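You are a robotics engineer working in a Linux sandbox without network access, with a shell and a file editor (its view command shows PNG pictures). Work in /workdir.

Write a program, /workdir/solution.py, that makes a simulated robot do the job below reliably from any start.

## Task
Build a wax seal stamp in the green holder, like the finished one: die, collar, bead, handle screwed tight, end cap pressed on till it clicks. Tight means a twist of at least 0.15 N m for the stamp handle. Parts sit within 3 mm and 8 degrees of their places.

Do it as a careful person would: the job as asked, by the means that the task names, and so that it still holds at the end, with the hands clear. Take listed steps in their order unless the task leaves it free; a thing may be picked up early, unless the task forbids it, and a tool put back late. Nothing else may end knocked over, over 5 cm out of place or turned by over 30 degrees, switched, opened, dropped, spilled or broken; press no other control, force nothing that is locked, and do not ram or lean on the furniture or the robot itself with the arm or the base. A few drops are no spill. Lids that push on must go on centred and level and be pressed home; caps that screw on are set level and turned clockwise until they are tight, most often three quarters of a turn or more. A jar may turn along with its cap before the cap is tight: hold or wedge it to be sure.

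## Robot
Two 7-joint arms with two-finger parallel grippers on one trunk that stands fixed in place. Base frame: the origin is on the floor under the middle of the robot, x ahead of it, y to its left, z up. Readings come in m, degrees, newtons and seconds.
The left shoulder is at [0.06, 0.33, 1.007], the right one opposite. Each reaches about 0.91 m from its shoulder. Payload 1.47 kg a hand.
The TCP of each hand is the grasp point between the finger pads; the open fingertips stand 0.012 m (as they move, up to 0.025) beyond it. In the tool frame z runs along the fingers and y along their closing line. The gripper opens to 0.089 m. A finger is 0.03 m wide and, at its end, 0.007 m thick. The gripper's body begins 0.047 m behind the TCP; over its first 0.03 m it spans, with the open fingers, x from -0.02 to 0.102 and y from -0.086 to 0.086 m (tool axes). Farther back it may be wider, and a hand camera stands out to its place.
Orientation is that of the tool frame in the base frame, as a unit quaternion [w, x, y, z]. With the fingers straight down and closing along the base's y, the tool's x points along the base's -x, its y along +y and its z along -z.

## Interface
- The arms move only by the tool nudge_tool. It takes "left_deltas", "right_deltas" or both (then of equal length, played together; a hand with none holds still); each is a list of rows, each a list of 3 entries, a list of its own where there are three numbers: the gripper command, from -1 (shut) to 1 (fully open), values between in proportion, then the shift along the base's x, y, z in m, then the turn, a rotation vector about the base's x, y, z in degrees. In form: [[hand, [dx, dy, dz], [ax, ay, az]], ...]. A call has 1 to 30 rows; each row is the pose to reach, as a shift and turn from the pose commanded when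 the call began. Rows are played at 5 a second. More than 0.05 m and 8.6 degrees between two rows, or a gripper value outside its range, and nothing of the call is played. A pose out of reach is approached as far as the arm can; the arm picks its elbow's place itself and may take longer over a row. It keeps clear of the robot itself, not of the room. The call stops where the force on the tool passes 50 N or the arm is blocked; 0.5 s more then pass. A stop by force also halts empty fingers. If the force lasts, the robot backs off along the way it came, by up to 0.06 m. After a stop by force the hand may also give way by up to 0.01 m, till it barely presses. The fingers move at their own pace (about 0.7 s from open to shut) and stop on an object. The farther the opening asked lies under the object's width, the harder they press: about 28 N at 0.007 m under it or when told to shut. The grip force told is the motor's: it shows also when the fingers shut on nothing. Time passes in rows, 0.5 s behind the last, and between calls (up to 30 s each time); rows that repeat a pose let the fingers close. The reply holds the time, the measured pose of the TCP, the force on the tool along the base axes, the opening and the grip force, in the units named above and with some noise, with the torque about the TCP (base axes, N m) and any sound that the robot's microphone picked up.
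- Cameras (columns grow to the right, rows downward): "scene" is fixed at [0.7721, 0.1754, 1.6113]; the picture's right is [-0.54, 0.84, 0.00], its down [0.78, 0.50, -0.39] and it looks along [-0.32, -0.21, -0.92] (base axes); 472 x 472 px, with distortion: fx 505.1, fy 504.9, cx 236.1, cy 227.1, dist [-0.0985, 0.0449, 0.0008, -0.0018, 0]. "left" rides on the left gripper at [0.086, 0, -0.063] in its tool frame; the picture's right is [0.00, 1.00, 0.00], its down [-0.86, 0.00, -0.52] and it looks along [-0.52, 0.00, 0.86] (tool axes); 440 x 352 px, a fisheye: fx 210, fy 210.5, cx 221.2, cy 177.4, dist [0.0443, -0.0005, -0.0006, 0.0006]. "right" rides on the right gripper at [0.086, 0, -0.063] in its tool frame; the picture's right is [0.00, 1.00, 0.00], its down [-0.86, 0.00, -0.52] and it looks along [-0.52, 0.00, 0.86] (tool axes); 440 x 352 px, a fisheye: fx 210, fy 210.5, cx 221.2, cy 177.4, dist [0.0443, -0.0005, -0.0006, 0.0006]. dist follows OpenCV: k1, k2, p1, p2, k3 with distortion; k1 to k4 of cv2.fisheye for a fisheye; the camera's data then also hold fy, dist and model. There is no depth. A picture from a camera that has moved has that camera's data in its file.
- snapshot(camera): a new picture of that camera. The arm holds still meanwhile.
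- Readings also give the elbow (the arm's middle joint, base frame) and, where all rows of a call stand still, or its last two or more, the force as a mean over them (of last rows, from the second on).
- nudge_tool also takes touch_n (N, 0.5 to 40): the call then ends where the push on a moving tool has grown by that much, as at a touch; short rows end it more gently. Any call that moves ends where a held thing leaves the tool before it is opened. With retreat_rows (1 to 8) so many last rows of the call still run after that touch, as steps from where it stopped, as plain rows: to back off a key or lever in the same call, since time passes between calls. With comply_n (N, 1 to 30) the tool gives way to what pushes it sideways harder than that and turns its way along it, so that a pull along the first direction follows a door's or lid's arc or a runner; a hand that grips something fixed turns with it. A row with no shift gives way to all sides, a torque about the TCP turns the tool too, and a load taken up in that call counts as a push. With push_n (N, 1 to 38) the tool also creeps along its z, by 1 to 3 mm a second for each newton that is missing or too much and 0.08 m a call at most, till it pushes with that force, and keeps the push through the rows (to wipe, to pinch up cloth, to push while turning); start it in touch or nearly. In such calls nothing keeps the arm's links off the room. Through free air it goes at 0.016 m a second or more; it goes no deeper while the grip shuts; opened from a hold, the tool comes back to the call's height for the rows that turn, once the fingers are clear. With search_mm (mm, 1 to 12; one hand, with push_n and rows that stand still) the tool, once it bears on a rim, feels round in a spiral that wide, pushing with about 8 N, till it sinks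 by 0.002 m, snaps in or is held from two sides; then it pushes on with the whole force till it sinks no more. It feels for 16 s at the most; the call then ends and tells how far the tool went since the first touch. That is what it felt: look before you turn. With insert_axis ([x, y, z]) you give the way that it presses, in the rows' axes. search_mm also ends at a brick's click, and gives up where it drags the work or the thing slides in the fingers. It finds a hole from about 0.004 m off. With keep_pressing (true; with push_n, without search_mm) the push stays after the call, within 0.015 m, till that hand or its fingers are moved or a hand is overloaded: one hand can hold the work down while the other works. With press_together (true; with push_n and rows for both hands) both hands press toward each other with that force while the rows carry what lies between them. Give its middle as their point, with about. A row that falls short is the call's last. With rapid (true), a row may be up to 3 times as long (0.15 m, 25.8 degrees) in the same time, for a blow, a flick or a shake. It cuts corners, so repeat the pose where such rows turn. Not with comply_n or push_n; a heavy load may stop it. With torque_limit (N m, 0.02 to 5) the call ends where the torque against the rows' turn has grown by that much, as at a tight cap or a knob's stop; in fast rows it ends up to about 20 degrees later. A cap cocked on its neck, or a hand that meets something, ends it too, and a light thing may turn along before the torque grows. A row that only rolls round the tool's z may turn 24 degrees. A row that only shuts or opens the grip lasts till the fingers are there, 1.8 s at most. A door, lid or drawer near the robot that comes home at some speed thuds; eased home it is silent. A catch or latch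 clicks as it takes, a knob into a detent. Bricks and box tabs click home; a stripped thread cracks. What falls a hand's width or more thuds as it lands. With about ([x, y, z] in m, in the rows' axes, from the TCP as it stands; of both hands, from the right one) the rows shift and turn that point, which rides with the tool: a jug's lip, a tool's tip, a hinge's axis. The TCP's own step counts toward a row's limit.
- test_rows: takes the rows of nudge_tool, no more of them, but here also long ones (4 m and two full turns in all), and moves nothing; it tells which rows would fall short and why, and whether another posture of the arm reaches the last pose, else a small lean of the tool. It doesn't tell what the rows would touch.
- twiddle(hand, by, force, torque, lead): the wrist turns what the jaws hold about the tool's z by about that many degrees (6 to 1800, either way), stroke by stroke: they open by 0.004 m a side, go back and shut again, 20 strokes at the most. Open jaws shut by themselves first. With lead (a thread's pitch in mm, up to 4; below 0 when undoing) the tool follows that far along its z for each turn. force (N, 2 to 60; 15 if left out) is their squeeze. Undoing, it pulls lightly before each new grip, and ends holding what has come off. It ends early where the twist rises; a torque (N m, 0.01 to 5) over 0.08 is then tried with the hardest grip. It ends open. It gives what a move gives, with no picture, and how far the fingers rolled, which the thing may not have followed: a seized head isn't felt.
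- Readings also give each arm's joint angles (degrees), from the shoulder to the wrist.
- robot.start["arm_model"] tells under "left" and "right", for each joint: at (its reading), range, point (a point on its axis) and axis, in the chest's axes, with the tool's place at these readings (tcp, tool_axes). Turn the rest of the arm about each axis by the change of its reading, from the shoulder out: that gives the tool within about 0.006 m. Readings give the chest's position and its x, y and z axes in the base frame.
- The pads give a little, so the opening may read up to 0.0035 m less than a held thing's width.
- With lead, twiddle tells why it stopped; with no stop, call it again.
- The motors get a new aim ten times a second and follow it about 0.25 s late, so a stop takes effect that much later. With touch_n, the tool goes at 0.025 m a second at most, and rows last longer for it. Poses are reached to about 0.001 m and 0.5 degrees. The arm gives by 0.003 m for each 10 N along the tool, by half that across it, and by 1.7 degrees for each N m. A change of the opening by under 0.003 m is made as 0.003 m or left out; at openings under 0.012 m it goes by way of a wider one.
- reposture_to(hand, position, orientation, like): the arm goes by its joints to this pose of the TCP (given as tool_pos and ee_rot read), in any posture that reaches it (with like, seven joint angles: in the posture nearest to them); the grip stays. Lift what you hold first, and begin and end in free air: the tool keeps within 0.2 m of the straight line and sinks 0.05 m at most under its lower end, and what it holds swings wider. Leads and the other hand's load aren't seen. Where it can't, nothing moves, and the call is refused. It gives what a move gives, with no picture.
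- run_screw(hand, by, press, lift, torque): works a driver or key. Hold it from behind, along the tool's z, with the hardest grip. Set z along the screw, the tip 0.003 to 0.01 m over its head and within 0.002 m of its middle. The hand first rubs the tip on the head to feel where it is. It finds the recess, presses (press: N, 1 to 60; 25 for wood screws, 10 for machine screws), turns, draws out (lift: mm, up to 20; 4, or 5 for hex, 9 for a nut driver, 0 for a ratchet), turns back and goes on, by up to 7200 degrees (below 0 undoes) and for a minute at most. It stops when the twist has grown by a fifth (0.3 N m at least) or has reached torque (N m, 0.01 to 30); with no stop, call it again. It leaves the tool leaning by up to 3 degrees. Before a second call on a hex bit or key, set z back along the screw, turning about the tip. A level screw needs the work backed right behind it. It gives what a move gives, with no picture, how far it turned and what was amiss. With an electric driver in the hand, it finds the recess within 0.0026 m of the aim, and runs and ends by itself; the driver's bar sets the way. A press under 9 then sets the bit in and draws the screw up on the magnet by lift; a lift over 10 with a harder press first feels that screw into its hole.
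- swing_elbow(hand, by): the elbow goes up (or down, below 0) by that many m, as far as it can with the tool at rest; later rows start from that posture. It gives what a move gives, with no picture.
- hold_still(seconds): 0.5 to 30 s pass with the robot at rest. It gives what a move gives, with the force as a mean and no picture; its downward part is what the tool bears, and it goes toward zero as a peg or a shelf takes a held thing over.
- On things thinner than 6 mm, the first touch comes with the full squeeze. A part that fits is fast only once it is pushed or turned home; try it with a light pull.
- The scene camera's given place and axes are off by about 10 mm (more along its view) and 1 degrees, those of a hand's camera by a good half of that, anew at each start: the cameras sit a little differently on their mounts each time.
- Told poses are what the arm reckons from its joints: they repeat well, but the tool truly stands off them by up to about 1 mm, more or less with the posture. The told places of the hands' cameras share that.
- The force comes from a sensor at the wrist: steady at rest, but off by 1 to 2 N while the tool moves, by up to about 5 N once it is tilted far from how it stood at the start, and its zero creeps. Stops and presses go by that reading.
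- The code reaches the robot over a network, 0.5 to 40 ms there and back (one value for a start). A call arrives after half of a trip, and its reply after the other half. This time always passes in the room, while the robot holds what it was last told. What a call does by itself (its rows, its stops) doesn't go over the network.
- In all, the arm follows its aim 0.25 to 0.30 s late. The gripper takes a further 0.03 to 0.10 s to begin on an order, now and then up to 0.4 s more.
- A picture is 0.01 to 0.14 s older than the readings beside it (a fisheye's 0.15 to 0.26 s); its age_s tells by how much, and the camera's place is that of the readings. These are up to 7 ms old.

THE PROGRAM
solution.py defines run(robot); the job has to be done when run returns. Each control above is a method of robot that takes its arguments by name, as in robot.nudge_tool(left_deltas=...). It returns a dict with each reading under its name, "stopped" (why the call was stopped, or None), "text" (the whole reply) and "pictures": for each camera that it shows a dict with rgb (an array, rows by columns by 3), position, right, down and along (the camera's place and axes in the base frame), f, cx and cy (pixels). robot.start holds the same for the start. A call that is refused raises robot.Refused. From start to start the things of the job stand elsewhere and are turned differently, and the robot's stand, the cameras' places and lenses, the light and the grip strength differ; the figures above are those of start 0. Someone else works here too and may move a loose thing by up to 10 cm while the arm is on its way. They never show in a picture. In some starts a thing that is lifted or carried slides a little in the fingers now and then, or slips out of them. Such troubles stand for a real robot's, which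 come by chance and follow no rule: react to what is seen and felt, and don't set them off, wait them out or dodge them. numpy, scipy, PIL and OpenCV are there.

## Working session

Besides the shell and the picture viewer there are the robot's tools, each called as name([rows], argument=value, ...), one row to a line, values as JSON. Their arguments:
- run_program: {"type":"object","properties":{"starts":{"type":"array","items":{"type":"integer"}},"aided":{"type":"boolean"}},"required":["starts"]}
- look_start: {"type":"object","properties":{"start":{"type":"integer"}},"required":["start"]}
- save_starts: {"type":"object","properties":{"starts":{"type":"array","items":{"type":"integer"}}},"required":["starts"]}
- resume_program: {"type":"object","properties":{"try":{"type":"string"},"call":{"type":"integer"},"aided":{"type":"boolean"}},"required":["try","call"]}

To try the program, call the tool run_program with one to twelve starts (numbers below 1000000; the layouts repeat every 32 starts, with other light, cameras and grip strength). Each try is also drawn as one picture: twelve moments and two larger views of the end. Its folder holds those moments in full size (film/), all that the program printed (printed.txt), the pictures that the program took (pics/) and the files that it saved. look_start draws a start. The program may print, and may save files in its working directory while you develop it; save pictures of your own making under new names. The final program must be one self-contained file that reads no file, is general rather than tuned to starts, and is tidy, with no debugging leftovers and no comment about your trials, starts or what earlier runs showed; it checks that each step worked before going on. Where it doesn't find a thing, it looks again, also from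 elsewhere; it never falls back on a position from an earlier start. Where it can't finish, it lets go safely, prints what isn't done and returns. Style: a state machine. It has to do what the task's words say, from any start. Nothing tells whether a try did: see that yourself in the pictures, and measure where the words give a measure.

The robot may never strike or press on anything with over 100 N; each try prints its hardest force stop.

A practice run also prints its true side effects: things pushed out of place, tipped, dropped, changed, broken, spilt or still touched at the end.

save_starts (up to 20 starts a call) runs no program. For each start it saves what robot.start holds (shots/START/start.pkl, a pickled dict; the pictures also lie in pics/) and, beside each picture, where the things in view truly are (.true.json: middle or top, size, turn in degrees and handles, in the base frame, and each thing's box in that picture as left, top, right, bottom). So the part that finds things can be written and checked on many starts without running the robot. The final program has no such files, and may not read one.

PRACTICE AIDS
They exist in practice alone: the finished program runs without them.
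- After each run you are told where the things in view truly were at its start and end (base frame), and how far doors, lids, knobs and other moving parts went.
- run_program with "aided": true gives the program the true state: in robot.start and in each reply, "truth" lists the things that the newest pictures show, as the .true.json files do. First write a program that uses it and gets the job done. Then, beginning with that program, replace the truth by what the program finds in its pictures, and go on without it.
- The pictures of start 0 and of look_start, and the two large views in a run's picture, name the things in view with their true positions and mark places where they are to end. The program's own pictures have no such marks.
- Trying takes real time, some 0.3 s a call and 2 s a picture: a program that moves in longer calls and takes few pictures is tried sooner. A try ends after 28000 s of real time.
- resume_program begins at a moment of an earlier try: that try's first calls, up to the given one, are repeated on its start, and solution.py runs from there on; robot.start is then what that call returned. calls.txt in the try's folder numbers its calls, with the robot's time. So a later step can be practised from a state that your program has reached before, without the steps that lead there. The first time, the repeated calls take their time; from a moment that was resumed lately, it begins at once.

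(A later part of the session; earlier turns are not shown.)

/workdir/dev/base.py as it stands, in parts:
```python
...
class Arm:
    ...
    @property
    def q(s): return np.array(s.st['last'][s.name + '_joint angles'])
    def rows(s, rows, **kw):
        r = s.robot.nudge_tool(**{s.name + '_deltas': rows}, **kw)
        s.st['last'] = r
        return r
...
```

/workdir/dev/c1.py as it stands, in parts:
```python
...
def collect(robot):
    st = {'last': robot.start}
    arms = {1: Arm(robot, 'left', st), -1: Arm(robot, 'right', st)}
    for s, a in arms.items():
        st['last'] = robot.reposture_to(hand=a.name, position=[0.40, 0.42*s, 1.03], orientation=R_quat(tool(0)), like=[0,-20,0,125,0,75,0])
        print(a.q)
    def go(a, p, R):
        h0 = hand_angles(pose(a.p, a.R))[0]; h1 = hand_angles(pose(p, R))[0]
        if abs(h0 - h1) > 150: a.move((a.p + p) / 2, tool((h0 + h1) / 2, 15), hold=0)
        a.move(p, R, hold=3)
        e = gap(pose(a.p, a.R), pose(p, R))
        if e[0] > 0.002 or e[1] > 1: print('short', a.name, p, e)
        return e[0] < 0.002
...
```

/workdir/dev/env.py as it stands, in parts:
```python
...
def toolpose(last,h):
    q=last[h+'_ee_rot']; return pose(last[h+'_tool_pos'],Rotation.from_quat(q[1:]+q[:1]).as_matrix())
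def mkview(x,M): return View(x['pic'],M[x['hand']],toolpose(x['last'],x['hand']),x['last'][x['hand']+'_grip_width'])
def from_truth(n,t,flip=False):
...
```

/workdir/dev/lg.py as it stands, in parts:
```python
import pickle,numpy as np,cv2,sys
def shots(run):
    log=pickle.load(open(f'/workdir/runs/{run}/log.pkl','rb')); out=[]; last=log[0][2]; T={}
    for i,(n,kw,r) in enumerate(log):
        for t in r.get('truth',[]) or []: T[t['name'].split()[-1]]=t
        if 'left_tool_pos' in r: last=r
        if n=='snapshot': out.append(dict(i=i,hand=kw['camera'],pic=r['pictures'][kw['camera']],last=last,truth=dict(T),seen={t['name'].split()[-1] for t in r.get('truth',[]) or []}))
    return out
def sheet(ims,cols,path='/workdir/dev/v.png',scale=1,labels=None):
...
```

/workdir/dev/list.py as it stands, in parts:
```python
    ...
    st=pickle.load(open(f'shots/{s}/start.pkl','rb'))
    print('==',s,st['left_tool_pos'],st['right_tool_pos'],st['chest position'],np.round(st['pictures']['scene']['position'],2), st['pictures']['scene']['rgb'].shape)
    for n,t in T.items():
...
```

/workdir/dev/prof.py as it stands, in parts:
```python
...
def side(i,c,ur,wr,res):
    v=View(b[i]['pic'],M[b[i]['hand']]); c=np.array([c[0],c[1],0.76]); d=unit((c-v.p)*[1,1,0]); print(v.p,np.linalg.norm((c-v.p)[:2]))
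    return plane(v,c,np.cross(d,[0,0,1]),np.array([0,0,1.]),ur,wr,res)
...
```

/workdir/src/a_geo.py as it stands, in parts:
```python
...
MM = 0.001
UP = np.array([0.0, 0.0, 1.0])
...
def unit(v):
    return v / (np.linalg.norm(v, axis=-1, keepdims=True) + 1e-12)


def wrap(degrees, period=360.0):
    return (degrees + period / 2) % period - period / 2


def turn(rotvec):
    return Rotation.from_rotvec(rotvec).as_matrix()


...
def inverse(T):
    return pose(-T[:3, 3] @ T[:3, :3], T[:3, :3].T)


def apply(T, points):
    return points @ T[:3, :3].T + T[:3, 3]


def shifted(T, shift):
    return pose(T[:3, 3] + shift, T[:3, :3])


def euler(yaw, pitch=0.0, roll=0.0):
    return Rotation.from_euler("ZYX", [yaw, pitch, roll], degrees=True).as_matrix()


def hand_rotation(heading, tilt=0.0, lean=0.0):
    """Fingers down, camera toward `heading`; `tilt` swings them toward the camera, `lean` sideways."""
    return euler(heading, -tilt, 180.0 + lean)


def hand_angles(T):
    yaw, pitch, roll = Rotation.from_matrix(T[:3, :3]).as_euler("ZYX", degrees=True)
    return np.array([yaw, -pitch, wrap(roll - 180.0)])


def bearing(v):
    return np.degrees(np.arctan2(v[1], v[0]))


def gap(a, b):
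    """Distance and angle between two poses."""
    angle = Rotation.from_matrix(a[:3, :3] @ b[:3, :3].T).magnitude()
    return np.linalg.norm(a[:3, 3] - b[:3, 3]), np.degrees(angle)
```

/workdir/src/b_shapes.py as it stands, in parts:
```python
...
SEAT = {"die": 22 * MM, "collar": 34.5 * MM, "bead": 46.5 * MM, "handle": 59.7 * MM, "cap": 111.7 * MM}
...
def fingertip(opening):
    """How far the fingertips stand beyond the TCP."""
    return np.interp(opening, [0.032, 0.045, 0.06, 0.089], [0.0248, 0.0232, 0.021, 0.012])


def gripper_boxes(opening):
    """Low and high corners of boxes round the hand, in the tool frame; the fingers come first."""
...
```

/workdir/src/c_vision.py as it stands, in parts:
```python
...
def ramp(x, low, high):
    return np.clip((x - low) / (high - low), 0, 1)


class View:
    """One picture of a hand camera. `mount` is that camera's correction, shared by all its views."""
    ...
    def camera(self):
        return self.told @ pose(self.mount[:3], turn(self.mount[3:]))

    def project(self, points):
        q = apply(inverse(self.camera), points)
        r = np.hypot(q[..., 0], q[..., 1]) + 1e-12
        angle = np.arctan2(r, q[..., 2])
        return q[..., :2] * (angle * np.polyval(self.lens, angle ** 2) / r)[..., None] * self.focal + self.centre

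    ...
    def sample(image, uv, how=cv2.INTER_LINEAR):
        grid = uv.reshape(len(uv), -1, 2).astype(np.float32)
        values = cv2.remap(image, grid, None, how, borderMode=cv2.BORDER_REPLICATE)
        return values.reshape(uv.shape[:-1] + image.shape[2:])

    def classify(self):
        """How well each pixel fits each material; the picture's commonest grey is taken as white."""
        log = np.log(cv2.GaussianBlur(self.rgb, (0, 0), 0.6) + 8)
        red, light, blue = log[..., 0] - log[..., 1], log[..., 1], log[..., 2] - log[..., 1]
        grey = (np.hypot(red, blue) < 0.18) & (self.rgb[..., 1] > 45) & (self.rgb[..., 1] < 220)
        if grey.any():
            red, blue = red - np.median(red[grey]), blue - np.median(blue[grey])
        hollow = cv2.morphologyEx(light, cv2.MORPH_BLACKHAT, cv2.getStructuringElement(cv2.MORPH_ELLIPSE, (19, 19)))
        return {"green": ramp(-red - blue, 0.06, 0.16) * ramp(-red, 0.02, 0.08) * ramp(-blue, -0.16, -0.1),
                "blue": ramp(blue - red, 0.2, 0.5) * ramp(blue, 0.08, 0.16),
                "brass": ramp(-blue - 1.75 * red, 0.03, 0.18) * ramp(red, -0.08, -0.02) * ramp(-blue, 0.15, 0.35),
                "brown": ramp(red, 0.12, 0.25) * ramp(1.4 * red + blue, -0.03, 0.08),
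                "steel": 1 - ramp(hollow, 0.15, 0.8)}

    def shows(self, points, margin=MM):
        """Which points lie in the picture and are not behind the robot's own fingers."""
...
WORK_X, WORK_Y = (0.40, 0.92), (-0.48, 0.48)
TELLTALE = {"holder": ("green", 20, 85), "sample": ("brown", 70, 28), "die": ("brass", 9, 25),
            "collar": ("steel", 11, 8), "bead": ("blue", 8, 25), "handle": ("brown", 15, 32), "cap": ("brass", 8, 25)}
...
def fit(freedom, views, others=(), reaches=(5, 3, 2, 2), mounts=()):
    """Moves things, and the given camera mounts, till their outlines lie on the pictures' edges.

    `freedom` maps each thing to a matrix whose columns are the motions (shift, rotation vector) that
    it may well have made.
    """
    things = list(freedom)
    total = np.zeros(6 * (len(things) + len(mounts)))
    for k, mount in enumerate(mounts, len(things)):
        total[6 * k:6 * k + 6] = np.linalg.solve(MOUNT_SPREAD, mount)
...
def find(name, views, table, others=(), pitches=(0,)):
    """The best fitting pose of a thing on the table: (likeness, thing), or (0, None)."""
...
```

View /workdir/dev/v.png

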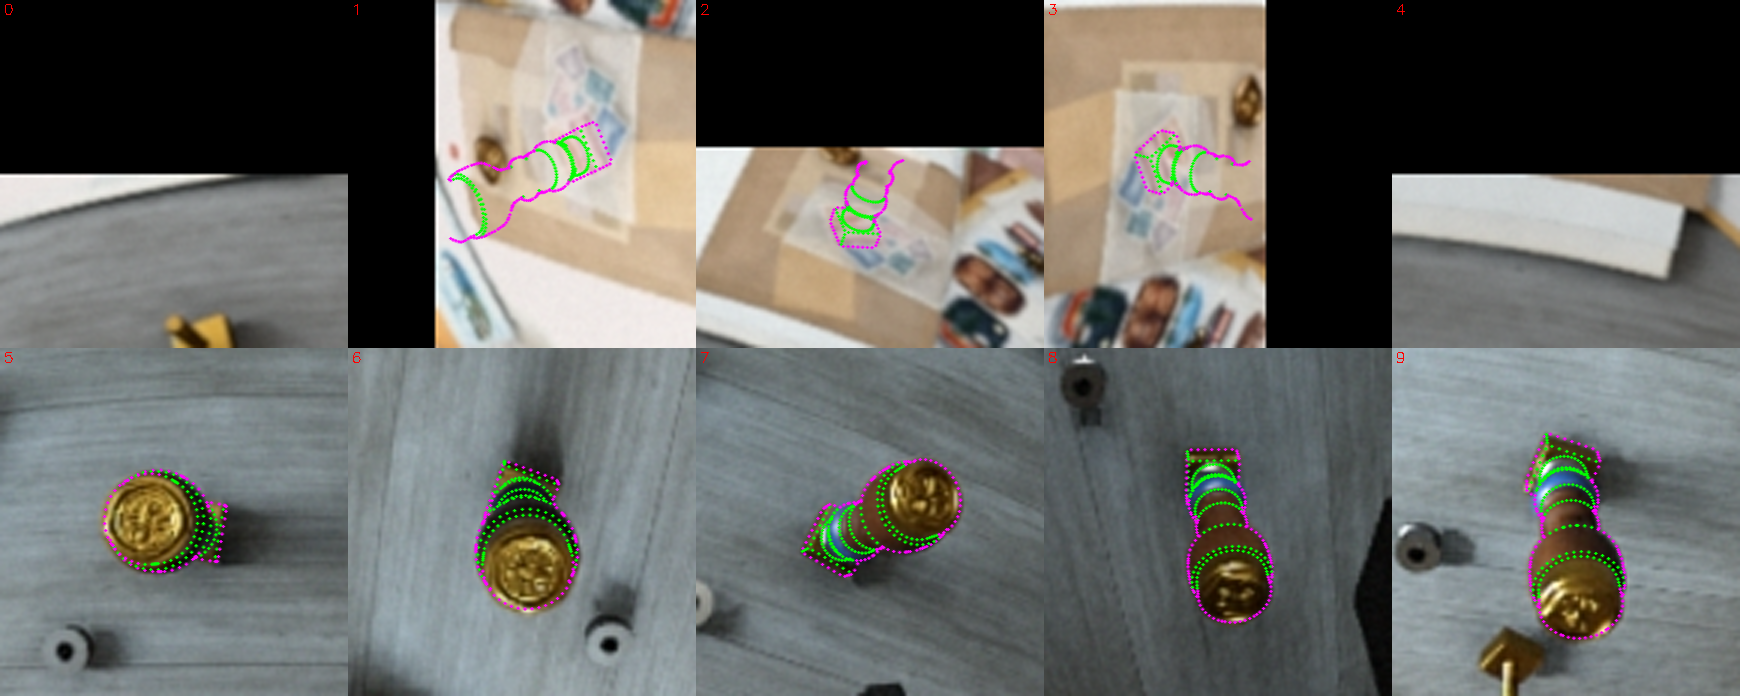

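```bash
cd /workdir; sed -i 's/"sample": ("brown", 70, 28)/"sample": ("brass", 98, 26)/' src/c_vision.py
sed -i 's/^SEAT = .*/SEAT = {"die": 22 * MM, "collar": 34.6 * MM, "bead": 46.8 * MM, "handle": 60 * MM, "cap": 112 * MM}/' src/b_shapes.py
cat >> src/c_vision.py <<'E'

def bare_places(views, table):
    """Places well inside the bare part of the table, and how far each is from its edge or the clutter."""
    x, y = np.meshgrid(np.arange(*WORK_X, 5 * MM), np.arange(*WORK_Y, 5 * MM))
    grid = np.dstack([x, y, np.full_like(x, table)])
    seen = np.array([v.shows(grid, 3 * MM) for v in views])
    bare = np.array([v.sample(v.colours["table"], v.project(grid)) for v in views])
    top = ndimage.binary_fill_holes((bare * seen).sum(0) > 0.55 * seen.sum(0).clip(1))
    room = ndimage.distance_transform_edt(np.pad(top, 1))[1:-1, 1:-1][::4, ::4] * 5 * MM
    return grid[::4, ::4][room > 0.035], room[room > 0.035]

E
python3 - <<'E'
s=open('/workdir/src/c_vision.py').read()
s=s.replace('''            red, blue = red - np.median(red[grey]), blue - np.median(blue[grey])
''','''            red, light, blue = (channel - np.median(channel[grey]) for channel in (red, light, blue))
''').replace('''                "steel": 1 - ramp(hollow, 0.15, 0.8)}''','''                "steel": 1 - ramp(hollow, 0.15, 0.8),
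                "table": ramp(-np.hypot(red, blue), -0.16, -0.1) * ramp(light, -0.7, -0.5) * ramp(-light, -0.45, -0.3)}''')
open('/workdir/src/c_vision.py','w').write(s)
s=open('/workdir/dev/lg.py').read()
s=s.replace("def shots(run):","NAMES={'die holder':'holder','square bee die':'die','stamp collar':'collar','porcelain bead':'bead','stamp handle':'handle','brass end cap':'cap','finished seal stamp':'sample'}\ndef shots(run):")
s=s.replace("T[t['name'].split()[-1]]=t","T[NAMES.get(t['name'],t['name'])]=t").replace("{t['name'].split()[-1] for","{NAMES.get(t['name']) for")
open('/workdir/dev/lg.py','w').write(s)
E
cat > src/d_arm.py <<'E'

# ---------------------------------------------------------------- arms

FULL_OPENING = 0.089
ARM_LENGTH, WRIST_BEHIND, WRIST_ASIDE = 0.649, 0.247, 0.076
EASY_POSTURE = [0, -20, 0, 125, 0, 75, 0]


class Arm:
    """One arm with its gripper and camera. `readings` is shared by both arms."""

    def __init__(self, robot, readings, name, side):
        self.robot, self.readings, self.name, self.side = robot, readings, name, side
        self.shoulder = np.add(readings["chest position"], readings["arm_model"][name]["point"][0])
        self.home = pose([0.40, 0.42 * side, 1.03], hand_rotation(0))
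        self.mount = np.zeros(6)
        self.opening = FULL_OPENING

    @property
    def pose(self):
        w, x, y, z = self.readings[self.name + "_ee_rot"]
        return pose(self.readings[self.name + "_tool_pos"], Rotation.from_quat([x, y, z, w]).as_matrix())

    @property
    def width(self):
        return self.readings[self.name + "_grip_width"]

    def call(self, control, **arguments):
        reply = getattr(self.robot, control)(**arguments)
        self.readings.update(reply)
        return reply

    def look(self):
        picture = self.robot.snapshot(camera=self.name)["pictures"][self.name]
        return View(picture, self.mount, self.pose, self.width)

    def slack(self, T):
        """How much farther the arm could stretch at this tool pose."""
        x, y, z = apply(inverse(T), self.shoulder) + UP * WRIST_BEHIND
        return ARM_LENGTH - np.hypot(np.hypot(x, y) - WRIST_ASIDE, z)

    def outward(self, point):
        return bearing(point - self.shoulder)

    def angles(self, T):
        """Heading, tilt and lean, the heading counted so that it never passes the shoulder's side."""
        angles, outward = hand_angles(T), self.outward(T[:3, 3])
        angles[0] = outward + wrap(angles[0] - outward)
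        return angles

    def route(self, start, goal, height):
        """Poses from start up to `height`, across and down to goal, drawn in where out of reach."""
        a, b = self.angles(start), self.angles(goal)
        way = []
        for s in np.linspace(0, 1, int(np.abs(b - a).max() / 30) + 2):
            T = pose(start[:3, 3] * (1 - s) + goal[:3, 3] * s, hand_rotation(*(a + s * (b - a))))
            T[2, 3] = max(T[2, 3], height)
            inward = unit((self.shoulder - T[:3, 3]) * [1, 1, 0])
            for _ in range(60):
                if self.slack(T) > min(0.008, self.slack(start), self.slack(goal)) - 1e-4:
                    break
                T = shifted(T, inward * 3 * MM)
            way.append(T)
        return way + [goal]

    def rows(self, poses):
        start, rows, before = self.pose, [], np.zeros(3)
        for T in poses:
            vector = Rotation.from_matrix(T[:3, :3] @ start[:3, :3].T).as_rotvec(degrees=True)
            before = min(vector, vector - 360 * unit(vector), key=lambda v: np.linalg.norm(v - before))
            rows.append([2 * self.opening / FULL_OPENING - 1, (T[:3, 3] - start[:3, 3]).tolist(), before.tolist()])
        return {self.name + "_deltas": rows}

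    def can_follow(self, way):
        return "would fall short" not in self.robot.test_rows(**self.rows(way))["text"]

    def follow(self, way, step=0.03, rest=3, **guard):
        """Moves through the poses. Returns the last reply, whose "stopped" tells why it ended early."""
        poses, here, heading = [], self.pose, np.zeros(3)
        for T in way:
            distance, angle = gap(here, T)
            course = T[:3, 3] - here[:3, 3]
            if poses and unit(course) @ heading < 0.7:
                poses.append(here)
            swing = Rotation.from_matrix(T[:3, :3] @ here[:3, :3].T).as_rotvec()
            count = int(max(distance / step, angle / 7)) + 1
            poses += [pose(here[:3, 3] + course * s, turn(swing * s) @ here[:3, :3])
                      for s in np.arange(1, count + 1) / count]
            here, heading = T, unit(course)
        poses += [here] * rest
        while poses:
            count = len(poses) if len(poses) <= 30 else min(30, len(poses) - rest - 1)
            if np.any(np.greater(gap(self.pose, poses[0]), (0.045, 8.4))):
                raise Trouble("the %s arm fell short of its way" % self.name)
            reply = self.call("nudge_tool", **self.rows(poses[:count]), **guard)
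            poses = [] if reply["stopped"] else poses[count:]
        return reply

    def go(self, way, step=0.03):
        """Moves through free air and checks that the hand has arrived."""
        reply = self.follow(way, step)
        distance, angle = gap(self.pose, way[-1])
        if reply["stopped"] or distance > 0.004 or angle > 2:
            raise Trouble(reply["stopped"] or "the %s arm fell short" % self.name)

    def settle(self, T):
        """Goes to a nearby pose as exactly as the arm can."""
        self.go([T], step=0.01)
        for _ in range(2):
            if np.linalg.norm((self.pose - T)[:2, 3]) > 0.2 * MM:
                self.follow([T], rest=1)

    def feel(self, T, force, step=MM):
        """Moves toward the pose till the tool meets `force`. Returns the reply."""
        return self.follow([T], step, rest=1, touch_n=force)

    def grip(self, opening):
        self.opening = float(np.clip(opening, 0, FULL_OPENING))
        self.call("nudge_tool", **self.rows([self.pose] * 3))

    def go_home(self, height):
        """Parks the arm at its own side, in an easy posture."""
        if gap(self.pose, self.home)[0] > 0.01:
            self.follow(self.route(self.pose, self.home, height))
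        if np.abs(np.subtract(self.readings[self.name + "_joint angles"], EASY_POSTURE)).max() > 50:
            self.reposture()

    def reposture(self):
        x, y, z, w = Rotation.from_matrix(self.home[:3, :3]).as_quat()
        self.call("reposture_to", hand=self.name, position=self.home[:3, 3].tolist(),
                  orientation=[w, x, y, z], like=EASY_POSTURE)


class Trouble(Exception):
    """A move didn't go as it was meant to."""

E
cat > src/e_plan.py <<'E'

# ---------------------------------------------------------------- planning

# For each part, in mm: the height on its axis where the pads take it, its width there, and how far
# the fingertips may reach past that point.
HOLDS = {"die": (36, 7.4, 13), "collar": (6.5, 20.5, 6), "bead": (6.8, 25.6, 6), "handle": (44.5, 31.6, 16.5),
         "cap": (6.2, 26.3, 6)}
# The height above the table at which each part first meets the work, and at which it comes to rest.
ENTRY = {"die": 26.8 * MM, "collar": 71 * MM, "bead": 71 * MM, "handle": 71 * MM, "cap": 118 * MM}
REST = dict(SEAT, handle=65 * MM, cap=113.3 * MM)
HOVER = 35 * MM
VIEW_GAP = 18 * MM
HEADINGS = np.arange(-135, 136, 15)

Plan = namedtuple("Plan", "arm pick place aim")


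def opening_for(name):
    return (HOLDS[name][1] + 16) * MM


def obstacle_points(things):
    """Points on the things, with all the room beneath them filled in."""
    points = [apply(t.pose, t.points) for t in things]
    points += [p - UP * drop for t, p in zip(things, points) if t.height > 0.05 for drop in (0.02, 0.04)]
    return np.vstack(points)


def box_distance(points, T, low, high):
    local = apply(inverse(T), points)[:, None]
    return np.linalg.norm(np.maximum(low - local, local - high).clip(0), axis=-1).min()


def lowest(T, low, high):
    """The height of the lowest corner of boxes that are given in the frame T."""
    return T[2, 3] + np.minimum(low * T[2, :3], high * T[2, :3]).sum(-1).min()


def strain(arm, T, opening, obstacles, table):
    """How awkward a tool pose is for an arm; infinite if it is out of reach or would touch something."""
    slack = arm.slack(T)
    twist = abs(arm.angles(T)[0] - arm.outward(T[:3, 3]))
    if slack < 0.5 * MM or twist > 140:
        return np.inf
    low, high = gripper_boxes(opening)
    room = box_distance(obstacles, T, low, high)
    if room < 3 * MM or lowest(T, low[4:], high[4:]) < table + 8 * MM:
        return np.inf
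    return (twist / 100) ** 2 + 2 * ramp(-slack, -0.03, 0) ** 2 + 6 * ramp(-room, -0.022, 0) ** 2


def grasp_pose(thing, heading, tilt, lean=0.0):
    """The tool pose that takes the thing with the fingertips just clear of its support, or None."""
    height, width, past = np.array(HOLDS[thing.name]) * MM
    R = euler(heading) @ turn(np.radians(lean) * np.array([1.0, 0, 0])) @ hand_rotation(0, tilt)
    aside = -np.clip(0.42 * tilt, -11, 11) * MM if thing.height < 0.02 else 0.0
    contact = apply(thing.pose, UP * height)
    support = apply(thing.pose, thing.points)[:, 2].min() - (3 * MM if thing.name == "holder" else 0)
    T = pose(contact - R @ [aside, 0, fingertip(width) - past], R)
    low, high = np.hstack([gripper_boxes(w)[:, :4] for w in (width, opening_for(thing.name))])
    back = max(0.0, support + 1.5 * MM - lowest(T, low, high)) / -R[2, 2]
    return shifted(T, -R[:, 2] * back) if past - back > 2 * MM else None


def grasps(thing, arm):
    """All the ways to take a thing, as (cost, (heading, tilt, lean))."""
    axis = thing.pose[:3, 2]
    if abs(axis[2]) > 0.9:
        outward = arm.outward(thing.middle)
        return [(abs(t) / 12 + (t / 20) ** 2, (outward + h, t, 0)) for h in HEADINGS for t in (0, 8, 15, 20, 25, 30)]
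    return [(abs(lean) / 8, (bearing(axis) + flip, t, lean))
            for flip in (0, 180) for t in range(-45, 46, 5) for lean in (0, -10, 10, -20, 20)]


def placing_pose(hold, foot, heading):
    """The tool pose that stands a thing upright at `foot`; `hold` is its pose in the tool frame."""
    axis = hold[:3, 2]
    R = hand_rotation(heading, np.degrees(np.arctan2(axis[0], -axis[2])))
    return pose(foot - R @ hold[:3, 3], R)


def square_heading(hold, holder, heading):
    """The heading nearest to the given one at which the held die lines up with the pocket."""
    die = placing_pose(hold, UP, heading) @ hold
    return heading + wrap(bearing(holder.pose[:3, 0]) - bearing(die[:3, 0]), 90)

E
sed -i '1i from collections import namedtuple\n' src/a_geo.py
cd dev; cat > t8.py <<'E'
from env import *
D=pickle.load(open('cal012s.pkl','rb')); ims=[]
for s in D:
    S=shots(f'012_start{s}'); M=D[s][0]
    SS=[[x for x in S if x['hand']==h] for h in M]
    V=[mkview(x[i],M) for x in SS for i in range(5)]
    p,r=bare_places(V,0.76)
    x,y=np.meshgrid(np.arange(0.92,0.40,-0.0012),np.arange(0.48,-0.48,-0.0012),indexing='ij'); g=np.dstack([x,y,x*0+0.76])
    seen=np.array([v.shows(g) for v in V]); im=(np.array([v.sample(v.rgb,v.project(g)) for v in V])*seen[...,None]).sum(0)/seen.sum(0).clip(1)[...,None]
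    im=im.clip(0,255).astype(np.uint8)
    for q,rr in zip(p,r): cv2.circle(im,(int((0.48-q[1])/0.0012),int((0.92-q[0])/0.0012)),2 if rr<0.06 else 3,(255,0,0) if rr<0.06 else (0,255,0),-1)
    ims.append(im); sc,o=find('sample',V,0.76,[]); print(s,sc,o.middle-SS[1][8]['truth']['sample']['centre'])
sheet(ims,2,scale=0.8)
E
python3 t8.py
```

```text
1 0.6787943470650647 [-0. -0. -0.]
2 0.5949436700777235 [ 0.  0. -0.]
3 0.6377138802384432 [-0. -0. -0.]
4 0.6825824605757739 [-0. -0. -0.]
7 0.6686471747632277 [-0.  0. -0.]
10 0.5732383499994333 [-0.  0. -0.]
13 0.506706699270152 [-0.  0. -0.]
22 0.6604744975018225 [-0.  0. -0.]
```

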